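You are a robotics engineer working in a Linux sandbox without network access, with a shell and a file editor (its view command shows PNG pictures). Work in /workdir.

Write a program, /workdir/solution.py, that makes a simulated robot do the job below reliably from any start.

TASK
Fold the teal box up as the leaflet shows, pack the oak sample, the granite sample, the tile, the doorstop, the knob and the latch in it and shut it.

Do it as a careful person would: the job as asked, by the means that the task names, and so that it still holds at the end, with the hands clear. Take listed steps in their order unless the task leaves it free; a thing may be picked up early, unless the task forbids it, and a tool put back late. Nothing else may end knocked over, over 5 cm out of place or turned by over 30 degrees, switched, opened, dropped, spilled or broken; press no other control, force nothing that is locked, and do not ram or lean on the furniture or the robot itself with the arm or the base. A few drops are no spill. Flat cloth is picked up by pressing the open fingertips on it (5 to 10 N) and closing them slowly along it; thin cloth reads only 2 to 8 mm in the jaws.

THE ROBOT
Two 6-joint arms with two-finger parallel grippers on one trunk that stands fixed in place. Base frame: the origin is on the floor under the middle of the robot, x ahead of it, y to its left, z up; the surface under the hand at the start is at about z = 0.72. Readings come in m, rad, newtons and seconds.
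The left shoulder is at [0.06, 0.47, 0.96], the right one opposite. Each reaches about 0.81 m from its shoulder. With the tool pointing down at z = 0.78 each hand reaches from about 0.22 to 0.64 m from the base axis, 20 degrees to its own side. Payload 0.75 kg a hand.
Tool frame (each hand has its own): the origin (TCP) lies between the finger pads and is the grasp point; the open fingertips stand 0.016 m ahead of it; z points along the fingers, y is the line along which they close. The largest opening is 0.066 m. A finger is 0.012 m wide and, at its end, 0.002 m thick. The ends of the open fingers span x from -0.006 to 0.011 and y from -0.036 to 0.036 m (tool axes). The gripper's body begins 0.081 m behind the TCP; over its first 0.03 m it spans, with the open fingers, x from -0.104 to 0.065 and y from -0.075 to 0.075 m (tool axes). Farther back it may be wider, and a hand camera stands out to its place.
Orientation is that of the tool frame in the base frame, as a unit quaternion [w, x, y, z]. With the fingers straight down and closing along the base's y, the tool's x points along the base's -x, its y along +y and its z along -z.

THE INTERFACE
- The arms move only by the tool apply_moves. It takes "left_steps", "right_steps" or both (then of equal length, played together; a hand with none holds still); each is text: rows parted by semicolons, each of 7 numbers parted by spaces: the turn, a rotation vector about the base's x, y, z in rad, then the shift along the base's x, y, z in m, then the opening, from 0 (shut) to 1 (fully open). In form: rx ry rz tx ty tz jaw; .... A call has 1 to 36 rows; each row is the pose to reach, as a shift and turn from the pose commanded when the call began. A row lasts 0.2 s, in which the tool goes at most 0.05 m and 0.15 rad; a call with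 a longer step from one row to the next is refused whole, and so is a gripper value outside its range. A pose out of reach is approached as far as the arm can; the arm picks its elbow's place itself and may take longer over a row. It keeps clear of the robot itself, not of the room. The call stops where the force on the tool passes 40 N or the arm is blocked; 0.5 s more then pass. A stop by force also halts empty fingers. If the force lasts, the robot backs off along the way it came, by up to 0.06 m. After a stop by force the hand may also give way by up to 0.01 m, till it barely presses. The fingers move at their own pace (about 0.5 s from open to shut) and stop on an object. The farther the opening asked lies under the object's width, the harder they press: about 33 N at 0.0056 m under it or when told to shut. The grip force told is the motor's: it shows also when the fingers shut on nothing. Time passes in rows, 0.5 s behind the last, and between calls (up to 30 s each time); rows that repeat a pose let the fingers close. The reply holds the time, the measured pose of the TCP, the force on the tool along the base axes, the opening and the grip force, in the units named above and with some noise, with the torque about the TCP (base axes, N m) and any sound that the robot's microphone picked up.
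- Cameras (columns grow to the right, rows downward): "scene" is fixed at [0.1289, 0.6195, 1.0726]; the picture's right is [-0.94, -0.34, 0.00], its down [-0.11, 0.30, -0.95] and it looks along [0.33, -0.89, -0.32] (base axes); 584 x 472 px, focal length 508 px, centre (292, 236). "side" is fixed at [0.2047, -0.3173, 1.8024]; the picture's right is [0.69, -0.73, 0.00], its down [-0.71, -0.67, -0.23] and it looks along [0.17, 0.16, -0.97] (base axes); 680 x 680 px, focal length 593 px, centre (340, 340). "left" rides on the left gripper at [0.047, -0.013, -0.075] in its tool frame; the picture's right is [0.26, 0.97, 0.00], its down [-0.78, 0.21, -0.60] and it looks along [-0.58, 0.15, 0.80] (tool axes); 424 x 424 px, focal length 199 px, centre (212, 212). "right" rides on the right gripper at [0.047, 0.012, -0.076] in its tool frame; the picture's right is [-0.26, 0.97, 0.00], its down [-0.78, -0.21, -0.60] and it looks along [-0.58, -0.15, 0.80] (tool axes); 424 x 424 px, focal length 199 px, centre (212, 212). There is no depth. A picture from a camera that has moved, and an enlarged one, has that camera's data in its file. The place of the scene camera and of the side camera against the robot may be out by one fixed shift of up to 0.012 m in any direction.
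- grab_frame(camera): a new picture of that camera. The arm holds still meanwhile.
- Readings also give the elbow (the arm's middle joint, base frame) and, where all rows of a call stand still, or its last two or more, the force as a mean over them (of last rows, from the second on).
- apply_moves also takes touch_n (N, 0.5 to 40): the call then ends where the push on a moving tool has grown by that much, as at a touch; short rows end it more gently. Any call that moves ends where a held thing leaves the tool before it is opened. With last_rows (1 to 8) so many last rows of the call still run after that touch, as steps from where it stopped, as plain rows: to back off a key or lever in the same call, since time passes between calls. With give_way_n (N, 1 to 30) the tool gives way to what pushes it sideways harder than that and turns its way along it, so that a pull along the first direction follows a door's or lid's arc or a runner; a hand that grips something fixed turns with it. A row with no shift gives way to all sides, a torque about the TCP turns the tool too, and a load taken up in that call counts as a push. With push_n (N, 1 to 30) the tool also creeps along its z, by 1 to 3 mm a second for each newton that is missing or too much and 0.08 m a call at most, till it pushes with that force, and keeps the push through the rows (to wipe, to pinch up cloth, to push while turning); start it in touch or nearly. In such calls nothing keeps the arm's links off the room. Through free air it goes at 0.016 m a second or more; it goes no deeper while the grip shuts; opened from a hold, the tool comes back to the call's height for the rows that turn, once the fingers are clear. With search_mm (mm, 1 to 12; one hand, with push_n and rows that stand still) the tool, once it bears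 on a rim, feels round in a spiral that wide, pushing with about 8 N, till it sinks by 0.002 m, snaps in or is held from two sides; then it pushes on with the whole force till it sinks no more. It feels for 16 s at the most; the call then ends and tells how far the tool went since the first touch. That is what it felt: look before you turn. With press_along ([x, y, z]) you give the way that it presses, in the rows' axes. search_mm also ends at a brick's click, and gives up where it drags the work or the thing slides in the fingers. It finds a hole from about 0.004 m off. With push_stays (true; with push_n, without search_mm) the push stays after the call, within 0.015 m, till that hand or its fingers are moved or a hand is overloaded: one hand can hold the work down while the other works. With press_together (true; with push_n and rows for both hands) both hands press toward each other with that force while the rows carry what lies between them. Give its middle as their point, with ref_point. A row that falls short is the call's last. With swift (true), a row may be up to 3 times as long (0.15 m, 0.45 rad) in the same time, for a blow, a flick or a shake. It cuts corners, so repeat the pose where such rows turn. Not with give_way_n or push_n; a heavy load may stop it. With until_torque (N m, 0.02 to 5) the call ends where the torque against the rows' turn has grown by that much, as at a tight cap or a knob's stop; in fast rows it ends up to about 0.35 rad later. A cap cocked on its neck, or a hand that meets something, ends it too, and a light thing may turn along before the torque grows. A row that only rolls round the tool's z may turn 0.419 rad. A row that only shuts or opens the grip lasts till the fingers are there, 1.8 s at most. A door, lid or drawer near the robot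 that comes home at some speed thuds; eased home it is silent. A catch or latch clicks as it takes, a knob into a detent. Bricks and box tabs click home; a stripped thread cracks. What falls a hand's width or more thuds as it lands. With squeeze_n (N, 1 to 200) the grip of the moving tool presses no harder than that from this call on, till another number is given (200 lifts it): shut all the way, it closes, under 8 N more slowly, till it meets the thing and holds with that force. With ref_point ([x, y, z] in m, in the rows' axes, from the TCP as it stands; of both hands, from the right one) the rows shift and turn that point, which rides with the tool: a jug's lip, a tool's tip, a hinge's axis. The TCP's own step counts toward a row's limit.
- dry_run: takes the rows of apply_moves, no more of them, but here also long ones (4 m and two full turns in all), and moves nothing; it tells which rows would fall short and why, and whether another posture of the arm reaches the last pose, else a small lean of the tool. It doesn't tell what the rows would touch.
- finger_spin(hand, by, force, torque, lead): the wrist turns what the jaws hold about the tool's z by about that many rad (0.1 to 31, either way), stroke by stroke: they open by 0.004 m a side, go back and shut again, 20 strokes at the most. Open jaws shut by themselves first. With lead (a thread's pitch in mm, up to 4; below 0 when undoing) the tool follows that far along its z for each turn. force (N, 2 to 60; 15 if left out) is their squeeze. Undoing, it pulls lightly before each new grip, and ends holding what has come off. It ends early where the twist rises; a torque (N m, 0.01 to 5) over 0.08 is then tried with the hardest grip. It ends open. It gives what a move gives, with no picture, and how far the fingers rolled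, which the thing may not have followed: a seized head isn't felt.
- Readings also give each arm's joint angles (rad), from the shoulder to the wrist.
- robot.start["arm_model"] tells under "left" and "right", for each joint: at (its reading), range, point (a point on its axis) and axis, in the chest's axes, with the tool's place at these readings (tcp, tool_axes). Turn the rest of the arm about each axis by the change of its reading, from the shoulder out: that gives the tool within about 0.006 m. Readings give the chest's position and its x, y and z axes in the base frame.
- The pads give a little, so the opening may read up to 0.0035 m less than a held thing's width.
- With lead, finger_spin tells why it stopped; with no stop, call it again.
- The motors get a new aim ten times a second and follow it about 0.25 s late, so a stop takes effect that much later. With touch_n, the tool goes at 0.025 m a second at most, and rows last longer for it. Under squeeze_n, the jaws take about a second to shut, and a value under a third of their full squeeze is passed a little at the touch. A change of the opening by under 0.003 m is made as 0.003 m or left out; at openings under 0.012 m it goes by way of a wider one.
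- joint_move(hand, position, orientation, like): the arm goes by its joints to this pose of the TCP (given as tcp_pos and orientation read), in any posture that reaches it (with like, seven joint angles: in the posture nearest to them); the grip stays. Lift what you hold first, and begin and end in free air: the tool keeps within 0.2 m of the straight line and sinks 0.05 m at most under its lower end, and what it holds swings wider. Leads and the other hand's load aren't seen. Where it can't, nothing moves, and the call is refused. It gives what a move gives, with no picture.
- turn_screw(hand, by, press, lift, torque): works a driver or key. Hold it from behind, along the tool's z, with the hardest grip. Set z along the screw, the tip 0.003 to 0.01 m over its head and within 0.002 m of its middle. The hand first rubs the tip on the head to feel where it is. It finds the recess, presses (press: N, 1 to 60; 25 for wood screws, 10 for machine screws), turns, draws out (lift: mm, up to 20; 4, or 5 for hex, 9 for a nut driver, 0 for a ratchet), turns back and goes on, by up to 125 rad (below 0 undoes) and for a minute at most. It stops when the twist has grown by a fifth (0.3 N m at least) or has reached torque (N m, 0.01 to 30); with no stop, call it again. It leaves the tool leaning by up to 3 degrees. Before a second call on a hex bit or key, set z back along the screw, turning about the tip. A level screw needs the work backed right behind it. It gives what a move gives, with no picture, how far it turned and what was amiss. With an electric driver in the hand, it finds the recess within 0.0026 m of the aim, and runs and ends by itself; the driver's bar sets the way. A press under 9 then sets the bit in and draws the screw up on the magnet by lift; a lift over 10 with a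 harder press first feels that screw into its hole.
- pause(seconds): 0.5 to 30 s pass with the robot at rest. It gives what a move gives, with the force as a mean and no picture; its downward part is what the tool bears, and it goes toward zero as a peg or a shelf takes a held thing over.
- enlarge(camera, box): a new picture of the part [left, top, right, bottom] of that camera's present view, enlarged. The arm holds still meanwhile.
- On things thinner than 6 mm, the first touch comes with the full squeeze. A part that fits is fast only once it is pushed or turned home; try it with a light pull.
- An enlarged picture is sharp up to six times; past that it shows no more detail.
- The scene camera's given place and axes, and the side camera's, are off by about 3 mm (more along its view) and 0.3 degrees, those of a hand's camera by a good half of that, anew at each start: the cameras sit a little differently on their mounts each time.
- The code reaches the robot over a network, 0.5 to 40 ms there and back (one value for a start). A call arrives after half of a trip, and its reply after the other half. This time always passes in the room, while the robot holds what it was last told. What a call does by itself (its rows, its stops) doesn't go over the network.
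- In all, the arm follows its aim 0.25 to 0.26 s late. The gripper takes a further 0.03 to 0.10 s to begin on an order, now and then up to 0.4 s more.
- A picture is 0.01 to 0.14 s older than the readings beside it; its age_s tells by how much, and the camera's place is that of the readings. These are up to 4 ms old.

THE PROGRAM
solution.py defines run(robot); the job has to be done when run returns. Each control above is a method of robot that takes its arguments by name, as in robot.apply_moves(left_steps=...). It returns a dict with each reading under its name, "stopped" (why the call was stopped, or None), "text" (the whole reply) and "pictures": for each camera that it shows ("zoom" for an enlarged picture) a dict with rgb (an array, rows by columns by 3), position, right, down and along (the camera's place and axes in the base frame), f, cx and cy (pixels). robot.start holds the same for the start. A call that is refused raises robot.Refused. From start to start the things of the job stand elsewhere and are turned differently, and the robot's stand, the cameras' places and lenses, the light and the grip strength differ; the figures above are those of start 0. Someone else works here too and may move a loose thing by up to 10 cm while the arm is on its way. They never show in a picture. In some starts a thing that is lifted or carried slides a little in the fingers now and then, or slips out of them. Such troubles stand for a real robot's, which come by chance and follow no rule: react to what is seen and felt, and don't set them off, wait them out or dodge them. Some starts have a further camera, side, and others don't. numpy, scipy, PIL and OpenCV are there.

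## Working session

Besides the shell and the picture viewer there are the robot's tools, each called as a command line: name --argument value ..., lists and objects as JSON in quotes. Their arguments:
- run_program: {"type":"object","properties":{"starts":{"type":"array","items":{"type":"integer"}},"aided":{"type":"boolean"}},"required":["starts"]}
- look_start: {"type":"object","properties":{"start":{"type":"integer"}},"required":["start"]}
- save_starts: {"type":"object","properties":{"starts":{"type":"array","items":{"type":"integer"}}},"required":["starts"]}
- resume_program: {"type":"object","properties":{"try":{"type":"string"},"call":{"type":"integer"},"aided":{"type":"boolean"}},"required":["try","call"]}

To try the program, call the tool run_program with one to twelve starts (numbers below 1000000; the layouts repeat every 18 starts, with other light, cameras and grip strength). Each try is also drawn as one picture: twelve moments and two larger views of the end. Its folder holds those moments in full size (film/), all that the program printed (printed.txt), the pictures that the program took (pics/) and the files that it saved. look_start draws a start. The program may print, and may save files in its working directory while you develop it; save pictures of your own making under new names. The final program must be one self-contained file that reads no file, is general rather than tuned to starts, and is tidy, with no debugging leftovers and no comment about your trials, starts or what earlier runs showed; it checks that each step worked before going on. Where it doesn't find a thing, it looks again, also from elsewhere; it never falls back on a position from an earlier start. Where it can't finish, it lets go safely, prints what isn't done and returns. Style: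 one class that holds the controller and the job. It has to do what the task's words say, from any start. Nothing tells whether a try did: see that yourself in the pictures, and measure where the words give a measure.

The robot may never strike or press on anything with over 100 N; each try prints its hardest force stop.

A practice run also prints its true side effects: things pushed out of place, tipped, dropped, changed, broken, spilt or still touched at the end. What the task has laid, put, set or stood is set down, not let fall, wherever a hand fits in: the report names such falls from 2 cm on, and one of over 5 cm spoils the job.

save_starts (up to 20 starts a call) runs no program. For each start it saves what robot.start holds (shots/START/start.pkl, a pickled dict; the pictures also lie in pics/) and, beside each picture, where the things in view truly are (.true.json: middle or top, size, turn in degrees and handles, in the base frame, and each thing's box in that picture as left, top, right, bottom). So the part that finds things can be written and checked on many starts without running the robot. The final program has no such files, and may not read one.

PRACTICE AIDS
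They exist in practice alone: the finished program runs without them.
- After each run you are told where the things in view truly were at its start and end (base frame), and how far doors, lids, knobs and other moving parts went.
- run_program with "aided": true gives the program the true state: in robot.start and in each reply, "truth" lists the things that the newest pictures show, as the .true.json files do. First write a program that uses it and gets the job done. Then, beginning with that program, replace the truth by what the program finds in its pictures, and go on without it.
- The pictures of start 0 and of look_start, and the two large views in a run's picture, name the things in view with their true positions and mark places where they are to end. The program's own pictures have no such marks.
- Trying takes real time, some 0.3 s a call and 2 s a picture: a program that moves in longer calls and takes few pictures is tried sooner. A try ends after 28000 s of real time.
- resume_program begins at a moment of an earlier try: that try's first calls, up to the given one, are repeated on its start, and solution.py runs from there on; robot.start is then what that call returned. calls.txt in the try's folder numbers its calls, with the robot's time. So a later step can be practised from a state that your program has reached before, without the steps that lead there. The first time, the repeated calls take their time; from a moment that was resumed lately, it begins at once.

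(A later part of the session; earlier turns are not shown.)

View /tmp/a.png

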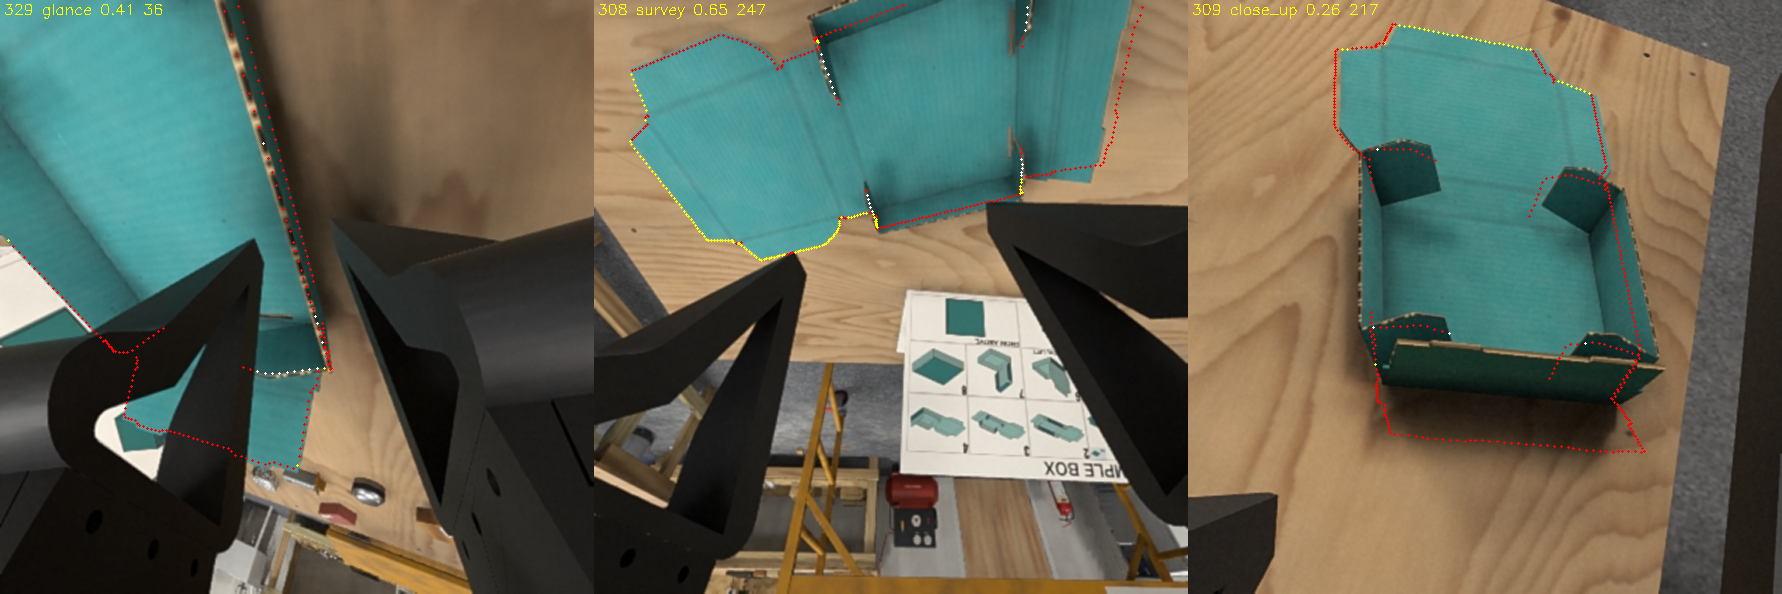

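```bash
cd /workdir/dev && wc -l *.py && cat g.py
```

```text
   350 c.py
   100 dv.py
    56 fake.py
   284 g.py
   144 i.py
   235 j.py
   165 l.py
    19 lay.py
    12 mont.py
    19 o.py
   132 p.py
     4 r.py
   152 s.py
    14 show.py
     7 t1.py
   192 v.py
   128 w.py
    22 ws.py
  2035 total
import collections
import contextlib
import itertools
from types import SimpleNamespace

import cv2
import numpy as np
from scipy.spatial.transform import Rotation

# Lengths are in mm and angles in degrees; joint angles alone are in radians.
HANDS = ('left', 'right')
TABLE = 720.0
OPEN = 65.9
BASE = np.eye(4)


def vec(*values):
    return np.array(values, float)


def shift(x=0.0, y=0.0, z=0.0):
    frame = np.eye(4)
    frame[:3, 3] = x, y, z
    return frame


def spin(rotvec):
    frame = np.eye(4)
    frame[:3, :3] = Rotation.from_rotvec(rotvec).as_matrix()
    return frame


def turn(axis, degrees):
    """Turn about 'x', 'y' or 'z'; an array of angles gives an array of frames."""
    angle = np.radians(degrees)
    i, j = {'x': (1, 2), 'y': (2, 0), 'z': (0, 1)}[axis]
    frame = np.zeros(np.shape(angle) + (4, 4)) + np.eye(4)
    frame[..., i, i] = frame[..., j, j] = np.cos(angle)
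    frame[..., j, i] = np.sin(angle)
    frame[..., i, j] = -np.sin(angle)
    return frame


def inverse(frame):
    return np.linalg.inv(frame)


def apply(frame, points):
    return points @ np.swapaxes(frame[..., :3, :3], -1, -2) + (frame[..., None, :3, 3] if np.ndim(points) > 1 else frame[..., :3, 3])


def turn_between(a, b):
    return Rotation.from_matrix(b[:3, :3] @ a[:3, :3].T).as_rotvec()


def gap(a, b):
    """Distance and angle between two frames."""
    return np.linalg.norm(b[:3, 3] - a[:3, 3]), np.degrees(np.linalg.norm(turn_between(a, b)))


def blend(a, b, share):
    frame = spin(share * turn_between(a, b)) @ a
    frame[:3, 3] = a[:3, 3] + share * (b[:3, 3] - a[:3, 3])
    return frame


def sweep(first, last, step=10.0):
    return np.linspace(first, last, int(np.ceil(abs(last - first) / step)) + 1)


def grid_of(*ranges):
    return np.array(list(itertools.product(*ranges)), float)


def on_table(pose):
    """Frame of a place (x, y, yaw) on the table, or of an array of them."""
    pose = np.asarray(pose, float)
    frame = turn('z', pose[..., 2])
    frame[..., :2, 3] = pose[..., :2]
    frame[..., 2, 3] = TABLE
    return frame


# ---------------------------------------------------------------- the arms
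# A hand's frame has the tool's axes and lies midway between the fingertips.
SHOULDER = {'left': vec(60, 470, 960), 'right': vec(60, -470, 960)}
JOINT_SIGN = {'left': vec(-1, 1, 1, -1, 1, -1), 'right': np.ones(6)}
JOINT_AXES = 'zyyzyz'
LINKS = ((0, 0, 0), (59.5, 0, 300), (0, 0, 300), (0, 0, 0), (0, 0, 0), (0, 0, 199.8))
JOINT_LOW = vec(-3.05, -1.81, 0.30, -3.05, -1.83, -3.05)
JOINT_HIGH = vec(3.05, 1.22, 3.10, 3.05, 2.19, 3.05)
JOINT_STIFFNESS = vec(150, 300, 230, 25, 170, 15) * 1000  # N mm per rad
TIPS = shift(2, 0, 15)
DOWN = turn('y', 180)
ROLLS = (np.eye(4), turn('z', 180))
HAND_HULL = np.array(
    [(x, y, -65) for x in (-28, 28) for y in (-45, 45)]
    + [(x, y, z) for x in (-66, 63) for y in (-75, 75) for z in (-96, -126)]
    + [(-110, y, z) for y in (-30, 30) for z in (-100, -160)]
    + [(x, y, z) for x in (-35, 35) for y in (-35, 35) for z in (-155, -185, -215)], float)
PLATE_FRONT, PLATE_TOP = 180.0, 833.0
NEAREST_LEAFLET = 540.0  # the hands keep short of this till the leaflet has been seen


def hand_gap(frames, width, points):
    """For each hand frame, how far the nearest of these points stays from the hand."""
    x, y, z = np.moveaxis(apply(inverse(frames), points), -1, 0)
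    y, back = np.abs(y), -z
    finger = np.maximum.reduce([np.abs(x) - 7 - 0.31 * back, y - width / 2 - 2 - 0.36 * back,
                                width / 2 + 0.07 * back - y, z, back - 96])
    rail = np.maximum.reduce([np.abs(x) - 65, y - 75, 96 - back, back - 128])
    wrist = np.maximum.reduce([np.abs(x + 25) - 85, y - 35, 96 - back, back - 240])
    return np.minimum(finger, np.minimum(rail, wrist)).min(-1)


def chain(hand, q):
    """Frames of the six joints and, last, of the hand."""
    frame, frames = shift(*SHOULDER[hand]), []
    for axis, angle, link in zip(JOINT_AXES, np.degrees(q), LINKS):
        frame = frame @ turn(axis, angle)
        frames.append(frame)
        frame = frame @ shift(*link)
    return np.array(frames + [frame @ TIPS])


def forward(hand, q):
    return chain(hand, q)[-1]


def backward(hand, frames):
    """Joint angles for hand frames, in both postures of the wrist (first axis)."""
    wrist = (frames @ inverse(shift(*LINKS[5]) @ TIPS))[..., :3, 3] - SHOULDER[hand]
    out, up = np.hypot(wrist[..., 0], wrist[..., 1]), wrist[..., 2]
    upper, lower, crook = np.hypot(59.5, 300), 300.0, np.arctan2(59.5, 300)
    bend = np.arccos(np.clip((out ** 2 + up ** 2 - upper ** 2 - lower ** 2) / (2 * upper * lower), -1, 1))
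    q1 = np.arctan2(wrist[..., 1], wrist[..., 0])
    q2 = np.arctan2(out, up) - np.arctan2(lower * np.sin(bend), upper + lower * np.cos(bend)) - crook
    q3 = bend + crook
    m = turn('y', -np.degrees(q2 + q3)) @ turn('z', -np.degrees(q1)) @ frames
    q4, q6 = np.arctan2(m[..., 1, 2], m[..., 0, 2]), np.arctan2(m[..., 2, 1], -m[..., 2, 0])
    q5 = np.arccos(np.clip(m[..., 2, 2], -1, 1))
    return np.stack([np.stack([q1, q2, q3, q4, q5, q6], -1),
                     np.stack([q1, q2, q3, q4 - np.copysign(np.pi, q4), -q5, q6 - np.copysign(np.pi, q6)], -1)])


def follow(hand, frame, like):
    """Joint angles for a frame near the posture `like`, with the wrist bent the same way."""
    return like + (backward(hand, frame)[int(like[4] < 0)] - like + np.pi) % (2 * np.pi) - np.pi


def joint_rates(hand, q):
    """For each joint, how the fingertips shift and the hand turns with it."""
    frames = chain(hand, q)
    axes = np.array([frame[:3, 'xyz'.index(axis)] for frame, axis in zip(frames, JOINT_AXES)])
    return np.c_[np.cross(axes, frames[6, :3, 3] - frames[:6, :3, 3]), axes]


def lowest(hand, q):
    frame = forward(hand, q)
    return min(frame[2, 3], apply(frame, HAND_HULL)[:, 2].min()) - TABLE


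def lift(hand, q, height):
    """Postures by which a hand goes about straight up, till no part of it is lower than this over the table."""
    path = [q]
    while len(path) < 14 and lowest(hand, q) < height:
        rates = joint_rates(hand, q) * vec(1, 1, 1, 150, 150, 150)
        q = q + np.linalg.solve(rates @ rates.T + 500 * np.eye(6), rates[:, 2] * 22)
        path.append(q := np.clip(q, JOINT_LOW + 0.04, JOINT_HIGH - 0.04))


# ---------------------------------------------------------------- the box
# Its frame lies on the table under the middle of the floor; y points to the front wall.
CARD = 3.0


def make_panels():
    """Each panel's parent, its hinge (x outward, z up) and its outline, all in the flat blank."""
    def whole(half):
        return half + [(-x, y) for x, y in half[::-1]]

    def hinge(x, y, heading):
        return shift(x, y, CARD / 2) @ turn('z', heading)

    panels = {
        'floor': (None, np.eye(4), whole([(96.5, -101.5), (96.5, 101.5)])),
        'front': ('floor', hinge(0, 101.5, 90), whole([(96.5, 101.5), (98, 107), (98, 150.5)])),
        'rim': ('front', hinge(0, 150.5, 90), whole([(93.8, 150.5), (93.8, 157.3)])),
        'inner': ('rim', hinge(0, 157.3, 90),
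                  whole([(93.8, 157.3), (91, 203.5), (71, 203.5), (69, 206.3), (38, 206.3), (36, 203.5)])),
        'back': ('floor', hinge(0, -101.5, -90), whole([(96.3, -151), (96.3, -101.5)])),
        'lid': ('back', hinge(0, -151, -90), whole([(92.5, -344), (92.5, -151)])),
        'tuck': ('lid', hinge(0, -343, -90), whole([(75.5, -385), (86, -343)]))}
    for mark, k in (('+', 1), ('-', -1)):
        def half(outline):
            return [(k * x, y) for x, y in outline[::k]]
        panels['side' + mark] = ('floor', hinge(k * 96.5, 0, 90 - 90 * k),
                                 half([(96.5, -99), (145.5, -99), (145.5, 99), (96.5, 99)]))
        panels['front ear' + mark] = ('side' + mark, hinge(k * 122, 98.2, 90),
                                      half([(100, 98.2), (143.7, 98.2), (143.7, 136.5), (134.5, 157), (100, 157)]))
        panels['back ear' + mark] = ('side' + mark, hinge(k * 122, -98.2, -90),
                                     half([(100, -155), (134.3, -155), (143.5, -135.5), (143.5, -98.2), (100, -98.2)]))
        panels['wing' + mark] = ('lid', hinge(k * 91, -255, 90 - 90 * k),
                                 half([(91, -337.5), (133, -321.5), (133, -202), (122, -181), (114, -170.5),
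                                       (107, -164), (100, -160), (91, -157.5)]))
    return {name: SimpleNamespace(parent=parent, hinge=frame, unhinge=inverse(frame), outline=np.array(outline, float))
            for name, (parent, frame, outline) in panels.items()}


PANELS = make_panels()
EARS = ('front ear-', 'back ear-', 'front ear+', 'back ear+')
SIDES, WINGS = ('side-', 'side+'), ('wing+', 'wing-')
TIPPED = 15.0  # an ear that stands this far off the table can be held by its edges
RAISED = 14.0  # a wall that stands this far off the table can be held by its faces
LOCKED = {'front': 89.5, 'rim': 81, 'inner': 98, 'side+': 89, 'side-': 89}
# Rolling the front wall in: the outer fingertip's y and z, the hand's lean, its opening and its push.
ROLLING = ((190, 35, 55, 50, 0), (125, 33, 55, 50, 0), (105.5, 39.3, 55, 50, (0, -3, 0)), (105.5, 39.3, 35, 48, (0, -2, -2)),
           (105.5, 39.3, 15, 48, 4), (105, 28, 10, 46, 5), (105, 20, 8, 40, 5), (104, 14, 5, 30, 5), (103, 14, 3, 16, 5),
           (103, 14, 0, 9, 5))
# Swinging the lid over: the bends of the back wall and the lid, where the fingertip pushes, and from which angle.
SWINGING = ((8, 0, 215, 50), (8, 0, 165, 50), (25, 0, 165, 50), (50, 0, 165, 55), (70, 0, 165, 60), (90, 0, 165, 65),
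            (90, 20, 165, 65), (90, 35, 165, 65), (90, 50, 165, 65), (90, 60, 165, 65), (90, 66, 165, 66))
# Tucking in: the lid's bend (beyond its rest, and at least), the fingertip's place on it, the lean, and the gap.
FORK = 45.0
FORKING = ((0, 0, 182, 35, 40), (1, 0, 182, 35, 1), (3, 0, 149, 35, 1), (0, 75, 149, 35, 1), (0, 81, 149, 35, 1),
           (0, 82, 152, 20, 1), (0, 86, 160, 0, 1), (0, 90, 165, -5, 1))


def folded(bends):
    """For each panel, the frame that takes its flat outline to where these bends put it."""
    frames = {}
    for name, panel in PANELS.items():
        own = panel.hinge @ turn('y', -bends.get(name, 0.0)) @ panel.unhinge
        frames[name] = frames[panel.parent] @ own if panel.parent else own
    return frames


def crease(name, bends):
    """Frame of a panel's hinge, fixed to its parent."""
    return folded(bends)[PANELS[name].parent] @ PANELS[name].hinge


def facing(hinge, angle, out, along=0.0, off=0.0):
    """Hand that points at a hinge from `angle`, its tips `out` from it and `off` to the outer side."""
    return hinge @ turn('y', -angle) @ shift(out, along, -off) @ turn('y', -90) @ turn('z', 90)


def along_outline(outline, step, height):
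    edges = [np.linspace(a, b, int(np.linalg.norm(b - a) / step) + 1, endpoint=False)
             for a, b in zip(outline, np.roll(outline, -1, 0))]
    return np.insert(np.concatenate(edges), 2, height, axis=1)


def rim_points(bends, step=20.0):
    """Points all round every panel, in the box's frame."""
    return np.concatenate([apply(frame, along_outline(PANELS[name].outline, step, CARD / 2))
                           for name, frame in folded(bends).items()])


# ---------------------------------------------------------------- the things to pack
def oblong(length, width, middle=0.0):
    return np.array([(middle + x * length / 2, y * width / 2) for x, y in ((-1, -1), (1, -1), (1, 1), (-1, 1))])


def disc(diameter):
    angles = np.radians(np.arange(0, 360, 20))
    return diameter / 2 * np.c_[np.cos(angles), np.sin(angles)]


def kind(outline, height, width, slots, hold=0.0, ends=()):
    """A thing's grips are its turn in the hand, its width there, and how far askew the jaws may come to it."""
    round_ = len(outline) > 4
    grips = [(0, width, np.arange(0, 360, 20))] if round_ \
        else [(about, width, vec(0, -14, 14, -26, 26)) for about in (0, 180)] + [(about, 60, vec(0)) for about in ends]
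    return SimpleNamespace(outline=outline, height=height, slots=slots, hold=hold, round=round_, grips=grips,
                           radius=np.linalg.norm(outline, axis=1).max())


BLOCK = kind(oblong(60, 42), 18, 42, ((-50, 50), (-50, -54), (50, 50)), ends=(90, 270))
KINDS = {'oak sample': BLOCK, 'granite sample': BLOCK, 'tile': BLOCK, 'doorstop': kind(disc(44), 22, 44, ((52, -62),)),
         'knob': kind(disc(32), 22, 32, ((52, -10),)), 'latch': kind(oblong(69, 44), 20, 20, ((0, -2),), hold=-6.0)}
LEANS = vec(0, 10, 20, 30, 40, 50)
HOVER = 70.0
```

```bash
cd /workdir/dev && cat c.py
```

```text
class Slip(Exception):
    """A step went otherwise than it should; it can be tried again."""


class Stuck(Exception):
    """The job cannot go on."""


class BoxPacker:
    """Folds the mailer box, packs it and shuts it, going by what the cameras on the hands see."""

    # ------------------------------------------------------------ driving the arms
    def __init__(self, robot):
        self.robot = robot
        self.arms = {hand: SimpleNamespace(errors=np.zeros(12), offset=np.zeros(6), way=np.zeros(6), trim=np.zeros((2, 6)),
                                           push=np.zeros(3), roll=ROLLS[0], jaw=OPEN) for hand in HANDS}
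        self.place = vec(0, 0, 0)
        self.bends = dict.fromkeys(PANELS, 0.0)
        self.leaflet = on_table((NEAREST_LEAFLET, 0, 0)) @ np.diag((1, 9, 1, 1))
        self.table = None
        self.things = {}
        self.packed = {}
        self.clicks = 0
        self.locked = self.counted = False
        self.read(robot.start)
        for hand in HANDS:
            self.lose_track(hand)

    @property
    def box(self):
        return on_table(self.place)

    def height(self, **bends):
        return max(rim_points({**self.bends, **bends})[:, 2].max(), 25)

    def read(self, reply):
        self.clicks += sum(line.count('click') for line in reply.get('text', '').splitlines() if line.startswith('heard'))
        for hand, arm in self.arms.items():
            if hand + '_tcp_pos' in reply:
                arm.q = np.delete(reply[hand + '_joint angles'], 2) * JOINT_SIGN[hand]
                arm.width = reply[hand + '_width'] * 1000
        return reply

    def hand(self, hand):
        """Where a hand is, in the base frame."""
        return forward(hand, self.arms[hand].q + self.arms[hand].offset)

    def aim(self, hand):
        return forward(hand, self.arms[hand].want + self.arms[hand].offset)

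    def lose_track(self, hand):
        """After a stop, an arm's command is only known to lie near its reading."""
        arm = self.arms[hand]
        arm.command, arm.want = forward(hand, arm.q) @ inverse(TIPS), arm.q
        arm.push, arm.lost = np.zeros(3), True

    def reset(self, hand, q):
        """Go by the joints to a posture, so that the command is known again."""
        arm, tcp = self.arms[hand], forward(hand, q) @ inverse(TIPS)
        before = arm.q
        reply = self.read(self.robot.joint_move(
            hand=hand, position=list(tcp[:3, 3] / 1000), like=list(np.insert(q * JOINT_SIGN[hand], 2, 0)),
            orientation=list(np.roll(Rotation.from_matrix(tcp[:3, :3]).as_quat(), 1))))
        self.lose_track(hand)
        if reply['stopped']:
            raise Slip(reply['stopped'])
        arm.command, arm.way, arm.lost = tcp, np.sign(arm.q - before), False

    def lead(self, hand, q):
        """How far the command has to lead the joints, against their friction and the wanted push."""
        arm, frames, rates = self.arms[hand], chain(hand, q), joint_rates(hand, q)
        points, tips, along = frames[:6, :3, 3], frames[6, :3, 3], frames[6, :3, 2]
        weight = 1.2 * points[2] + 0.9 * (tips - 215 * along) + 1.1 * (tips - 125 * along) - 3.2 * points[1]
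        load = -np.cross(rates[1, 3:], weight)[2] / 1040
        rising = vec(2.2, -4.5 * load, 1, 3.5, 3, 3) / 1000 + arm.trim[0]
        falling = vec(-2.2, -29.5 * load, -13, -2.5, -5, -4) / 1000 + arm.trim[1]
        return (rising * (1 + arm.way) + falling * (1 - arm.way)) / 2 + rates[:, :3] @ arm.push / JOINT_STIFFNESS

    def command(self, hand, q):
        arm = self.arms[hand]
        arm.way = np.clip(arm.way + (q - arm.want) / 0.0007, -1, 1)
        arm.want = q
        return forward(hand, q + self.lead(hand, q)) @ inverse(TIPS)

    def send(self, hand, commands, **options):
        """Play commanded frames of the TCP."""
        arm, rows = self.arms[hand], []
        last = arm.command
        for command in commands:
            distance, angle = gap(last, command)
            count = int(max(distance / 48, angle / 8.2)) + 1
            rows += [blend(last, command, (i + 1) / count) for i in range(count)]
            last = command
        for i in range(0, len(rows), 36):
            text = '; '.join(' '.join('%.5f' % value for value in (
                *turn_between(arm.command, row), *(row - arm.command)[:3, 3] / 1000, arm.jaw / OPEN))
                for row in rows[i:i + 36])
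            reply = self.read(self.robot.apply_moves(**{hand + '_steps': text}, **options))
            arm.command = rows[i:i + 36][-1]
            arm.lost |= 'out of reach' in reply['text']
            if reply['stopped']:
                self.lose_track(hand)
                raise Slip(reply['stopped'])

    def move(self, hand, path, step=30.0, twist=6.0, push=None, settle=False, frame=None):
        """Take a hand through frames given in the box's frame; `push` is the force to end with."""
        arm = self.arms[hand]
        last, goals = self.aim(hand), []
        for goal in (self.box if frame is None else frame) @ np.reshape(path, (-1, 4, 4)) @ arm.roll:
            distance, angle = gap(last, goal)
            count = int(max(distance / step, angle / twist)) + 1
            goals += [blend(last, goal, (i + 1) / count) for i in range(count)]
            last = goal
        pushes = [arm.push] * len(goals)
        if push is not None:
            push = self.box[:3, :3] @ (vec(0, 0, -push) if np.isscalar(push) else vec(*push))
            goals += goals[-1:] * (3 - len(goals))
            pushes = np.linspace(arm.push, push, len(goals) + 1)[1:]
        commands = []
        for goal, arm.push in zip(goals, pushes):
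            q = follow(hand, goal, arm.want + arm.offset) - arm.offset
            for between in np.linspace(arm.want, q, int(np.abs(q - arm.want).max() / 0.18) + 2)[1:]:
                commands.append(self.command(hand, between))
        self.send(hand, commands)
        if arm.lost and gap(self.hand(hand), self.aim(hand))[0] > 10:
            self.lose_track(hand)
            raise Slip('a pose was out of reach')
        if settle:
            self.settle(hand)

    def settle(self, hand):
        """Work off what is left between a free hand and its aim."""
        arm = self.arms[hand]
        for _ in range(2):
            distance, angle = gap(self.hand(hand), self.aim(hand))
            if distance < 1.2 and angle < 0.8:
                return
            if distance > 9:
                raise Slip('the %s hand met something on its way' % hand)
            error = arm.want - arm.q
            large = np.abs(error) > vec(1, 0.8, 1, 2.5, 2, 4) / 1000
            gain = np.where(error * arm.way > 0, 0.9, 0.5)
            arm.trim[(arm.way < 0) * 1, np.arange(6)] += np.clip(error, -0.008, 0.008) * large * gain
            arm.trim = np.clip(arm.trim, -0.012, 0.012)
            arm.way = np.where(large, np.sign(error), arm.way)
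            self.send(hand, [self.command(hand, arm.want)])

    def jaws(self, hand, width, squeeze=200):
        arm = self.arms[hand]
        arm.jaw = min(width, OPEN)
        self.send(hand, [arm.command], squeeze_n=squeeze)
        return arm.width

    def grip(self, hand, least, most, squeeze=200):
        """Shut the jaws on something that should be this thick."""
        if not least < self.jaws(hand, 0, squeeze) < most:
            raise Slip('the %s hand holds %.1f mm' % (hand, self.arms[hand].width))

    def wait(self, seconds):
        self.read(self.robot.pause(seconds=seconds))

    def glide(self, hand, postures):
        if len(postures):
            self.send(hand, [self.command(hand, q - self.arms[hand].offset) for q in postures])

    def rise(self, hand, height):
        arm = self.arms[hand]
        arm.push = np.zeros(3)
        self.glide(hand, lift(hand, arm.want + arm.offset, height)[1:])

    def travel(self, hand, goal):
        """By the joints to a posture in the air, in an arc that is high enough to pass the box and the leaflet."""
        arm = self.arms[hand]
        if arm.lost:
            self.reset(hand, arm.q - vec(0, 0.03, 0, 0, 0, 0))
        start = arm.want + arm.offset
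        shares = np.linspace(0, 1, int(np.abs(goal - start).max() / 0.13) + 2)
        for arc in (0, 0.08, 0.16, 0.28, 0.4):
            path = start + np.outer(shares, goal - start)
            path[:, 1] -= arc * np.minimum(2 * np.sin(np.pi * shares), 1)
            points = apply(np.array([forward(hand, q) for q in path]), np.r_[HAND_HULL, [(0, 0, 10)]])
            margins = np.minimum(points[..., 2] - TABLE - self.height(), self.clearance(points)).min(1)
            if np.all(margins > np.minimum(np.interp(shares, (0, 1), margins[[0, -1]]) - 4, 25)):
                break
        self.glide(hand, path[1:])
        if arm.lost or np.abs(arm.q - arm.want).max() > 0.4:
            self.reset(hand, arm.want)

    def choose_posture(self, hand, path, rolls):
        """The roll of the hand and the posture to begin a path in: roomy all along, and near the present one."""
        paths = np.array([path @ roll for roll in rolls])
        rooms, firsts = self.rooms(hand, paths), backward(hand, paths[:, 0])
        if rooms.max() < -8:
            raise Slip('there is no room for the %s hand' % hand)
        scores = np.minimum(rooms, 18) - np.abs(firsts - self.arms[hand].q).sum(-1)
        wrist, roll = np.unravel_index(scores.argmax(), scores.shape)
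        return rolls[roll], firsts[wrist, roll]

    def approach(self, hand, path, width, frame=None, rolls=ROLLS):
        """Bring a hand from above to the first frame of a path."""
        arm, height = self.arms[hand], self.height() + 45
        roll, posture = self.choose_posture(hand, (self.box if frame is None else frame) @ np.array(path), rolls)
        self.rise(hand, height)
        arm.roll, arm.jaw = roll, min(width, OPEN)
        descent = lift(hand, posture, height)[::-1]
        self.travel(hand, descent[0])
        self.glide(hand, descent[1:])

    def park(self, hand):
        spot = shift(300, 420 if hand == 'left' else -420, 1020)
        if gap(self.hand(hand), spot)[0] > 20:
            self.approach(hand, [spot @ DOWN], OPEN, BASE)

    def let_go(self):
        """Loosen both hands from whatever they touch and draw them back."""
        for hand, arm in self.arms.items():
            for _ in range(3):
                try:
                    if self.hand(hand)[2, 3] < TABLE + 260:
                        if arm.jaw < arm.width - 2:
                            self.jaws(hand, arm.width + 16)
                        away = shift(z=10) @ self.aim(hand) @ shift(z=-45)
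                        if self.room(hand, away[None], ROLLS[:1]) > -5:
                            self.move(hand, away @ arm.roll, push=0, frame=BASE)
                        self.rise(hand, self.height() + 60)
                    break
                except Slip:
                    continue

    # ------------------------------------------------------------ finding room
    def clearance(self, points):
        """Distance of points from the leaflet, which leans back from its foot."""
        ahead, aside, height = np.moveaxis(apply(inverse(self.leaflet), points), -1, 0)
        return np.maximum(0.8 * (0.73 * height - ahead), np.maximum(np.abs(aside) - 215, height - 270))

    def within_table(self, points):
        cells = np.clip((points[..., :2] - TABLE_CORNER) / TABLE_STEP, 0, vec(*self.table.shape[::-1]) - 1).astype(int)
        return self.table[cells[..., 1], cells[..., 0]]

    def rooms(self, hand, paths):
        """Least margin of paths (..., n, 4, 4) to the joints' limits, the robot's plate, the leaflet and the table.

        The first axis tells which way the wrist is bent. Where it is nearly straight, the rolls have little margin."""
        q = np.unwrap(backward(hand, paths), axis=-2) - self.arms[hand].offset
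        joints = np.minimum(q - JOINT_LOW, JOINT_HIGH - q) * vec(100, 250, 100, 150, 100, 150)
        joints[..., 3::2] *= np.minimum(np.abs(q[..., 4:5]), 0.7)
        swing = np.abs(np.diff(q[..., 3], prepend=q[..., :1, 3])).max(-1)
        points = apply(paths, HAND_HULL)
        plate = np.maximum(points[..., 0] - PLATE_FRONT, points[..., 2] - PLATE_TOP)
        around = np.minimum.reduce([plate + 10, self.clearance(points), points[..., 2] - TABLE + 5]).min((-1, -2))
        return np.minimum(np.minimum(joints.min((-1, -2)), 25 * (2 - swing)), around)

    def room(self, hand, paths, rolls=ROLLS):
        return np.max([self.rooms(hand, paths @ roll) for roll in rolls], (0, 1))

    def in_tray(self, place):
        return np.abs(apply(inverse(self.box), vec(*place[:2], TABLE))[:2]).max() < 96

    def box_room(self, places, support=()):
        """Least margin of the box at these places to what is around it; the panels named need the table under them."""
        frames = on_table(places)
        points = apply(frames, rim_points(self.bends))
        room = np.minimum(self.clearance(points), np.where(points[..., 2] > TABLE + 30, points[..., 0] - PLATE_FRONT, 99))
        for name, place in self.things.items():
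            if not self.in_tray(place):
                beside = np.hypot(points[..., 0] - place[0], points[..., 1] - place[1]) - KINDS[name].radius
                room = np.minimum(room, np.maximum(beside, points[..., 2] - TABLE - 25))
        corners = np.concatenate([PANELS[name].outline for name in ('floor', *support)])
        return np.minimum(room.min(-1), self.within_table(apply(frames, np.insert(corners, 2, 0, 1))).min(-1) + 15)

    def room_for(self, places, needs, support=()):
        """Least margin at each place of the box, for these (hand, path) needs."""
        room = self.box_room(places, support)
        for hand, path in needs:
            good = room > -15
            room[good] = np.minimum(room[good], self.room(hand, on_table(places[good])[:, None] @ np.array(path)))
        return room

    def handles(self):
        """Grips on the side walls to slide the box by: the wall, the hand's angle, and the place along the wall."""
        if self.bends['back'] > 45:
            return {}
        sides = [side for side in SIDES if self.bends[side] > 60] or [side for side in SIDES if self.bends[side] > RAISED]
        return {(side, angle, along): facing(PANELS[side].hinge, angle, 24, along)
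                for side in sides for angle in [max(65, self.bends[side])] for along in (0, -45, 45)}

    def routes(self, place):
        """Ways for the box to a place: straight, or with one part of the change made first or last."""
        for first in ((0.5, 0.5, 0.5), (1, 0, 0), (0, 1, 0), (1, 1, 0), (0, 0, 1), (1, 0, 1), (0, 1, 1)):
            corners = (self.place, self.place + (place - self.place) * first, place)
            yield np.concatenate([np.linspace(a, b, int(np.abs((b - a) * (1, 1, 3)).max() / 20) + 2)
                                  for a, b in zip(corners, corners[1:])])

    def plan_slide(self, needs, support, handles):
        """The route and the handle that give these needs the most room; none if the box stands well enough."""
        here = self.room_for(self.place[None], needs, support)[0]
        if here > 9 or not handles:
            return None
        places = grid_of(range(270, 561, 10), range(-500, 61, 20), range(-56, 57, 8))
        scores = np.concatenate([self.room_for(part, needs, support) for part in np.array_split(places, 8)])
        scores = np.minimum(scores, 28) - np.linalg.norm((places - self.place) * (1, 1, 3), axis=1) / 80
        best, plan = here + 3, None
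        for i in np.argsort(-scores)[:60]:
            for route in self.routes(places[i]):
                if scores[i] <= best:
                    return plan
                passing = self.box_room(route)
                score = scores[i] + 3 * min(passing.min() - min(passing[0], 6) + 1, 0)
                for key, handle in handles.items() if score > best else ():
                    path = np.r_[[self.box @ handle @ shift(z=-50)], on_table(route) @ handle]
                    carried = min(score, 3 * self.room('right', path))
                    if carried > best:
                        best, plan = carried, SimpleNamespace(route=route, key=key, handle=handle,
                                                              path=inverse(self.box) @ path[1:])
        return plan

    def roomiest(self, options):
        """The first of these lists of needs that the box can be given enough room for, or else the best."""
        rooms = []
        for needs in options:
            plan = self.plan_slide(needs, (), self.handles())
            rooms.append(self.room_for(plan.route[-1:] if plan else self.place[None], needs)[0])
            if rooms[-1] > 9:
                break
        return options[np.argmax(rooms)]

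    def slide(self, plan):
        """Slide the box along a route, by the handle that the right hand holds."""
        route = plan.route + np.linspace(self.place - plan.route[0], 0, len(plan.route))
        self.move('right', on_table(route) @ shift(z=1) @ plan.handle, step=21, twist=7, frame=BASE)
        self.place = route[-1]
        self.move('right', plan.handle)

    def make_room(self, needs, support=()):
        """Slide the box to where the hands can do what comes next."""
        for _ in range(2):
            plan = self.plan_slide(needs, support, self.handles())
            if plan is None:
                return
            side, angle, along = plan.key
            self.watch('left')
            self.take_flap(side, angle, 49, 24, plan.path, along)
            self.slide(plan)
            self.jaws('right', 22)
            self.move('right', plan.handle @ shift(z=-50))
            self.survey({side: max(self.bends[side], 32)})
            if self.room_for(self.place[None], needs, support)[0] > 3:
                return
```

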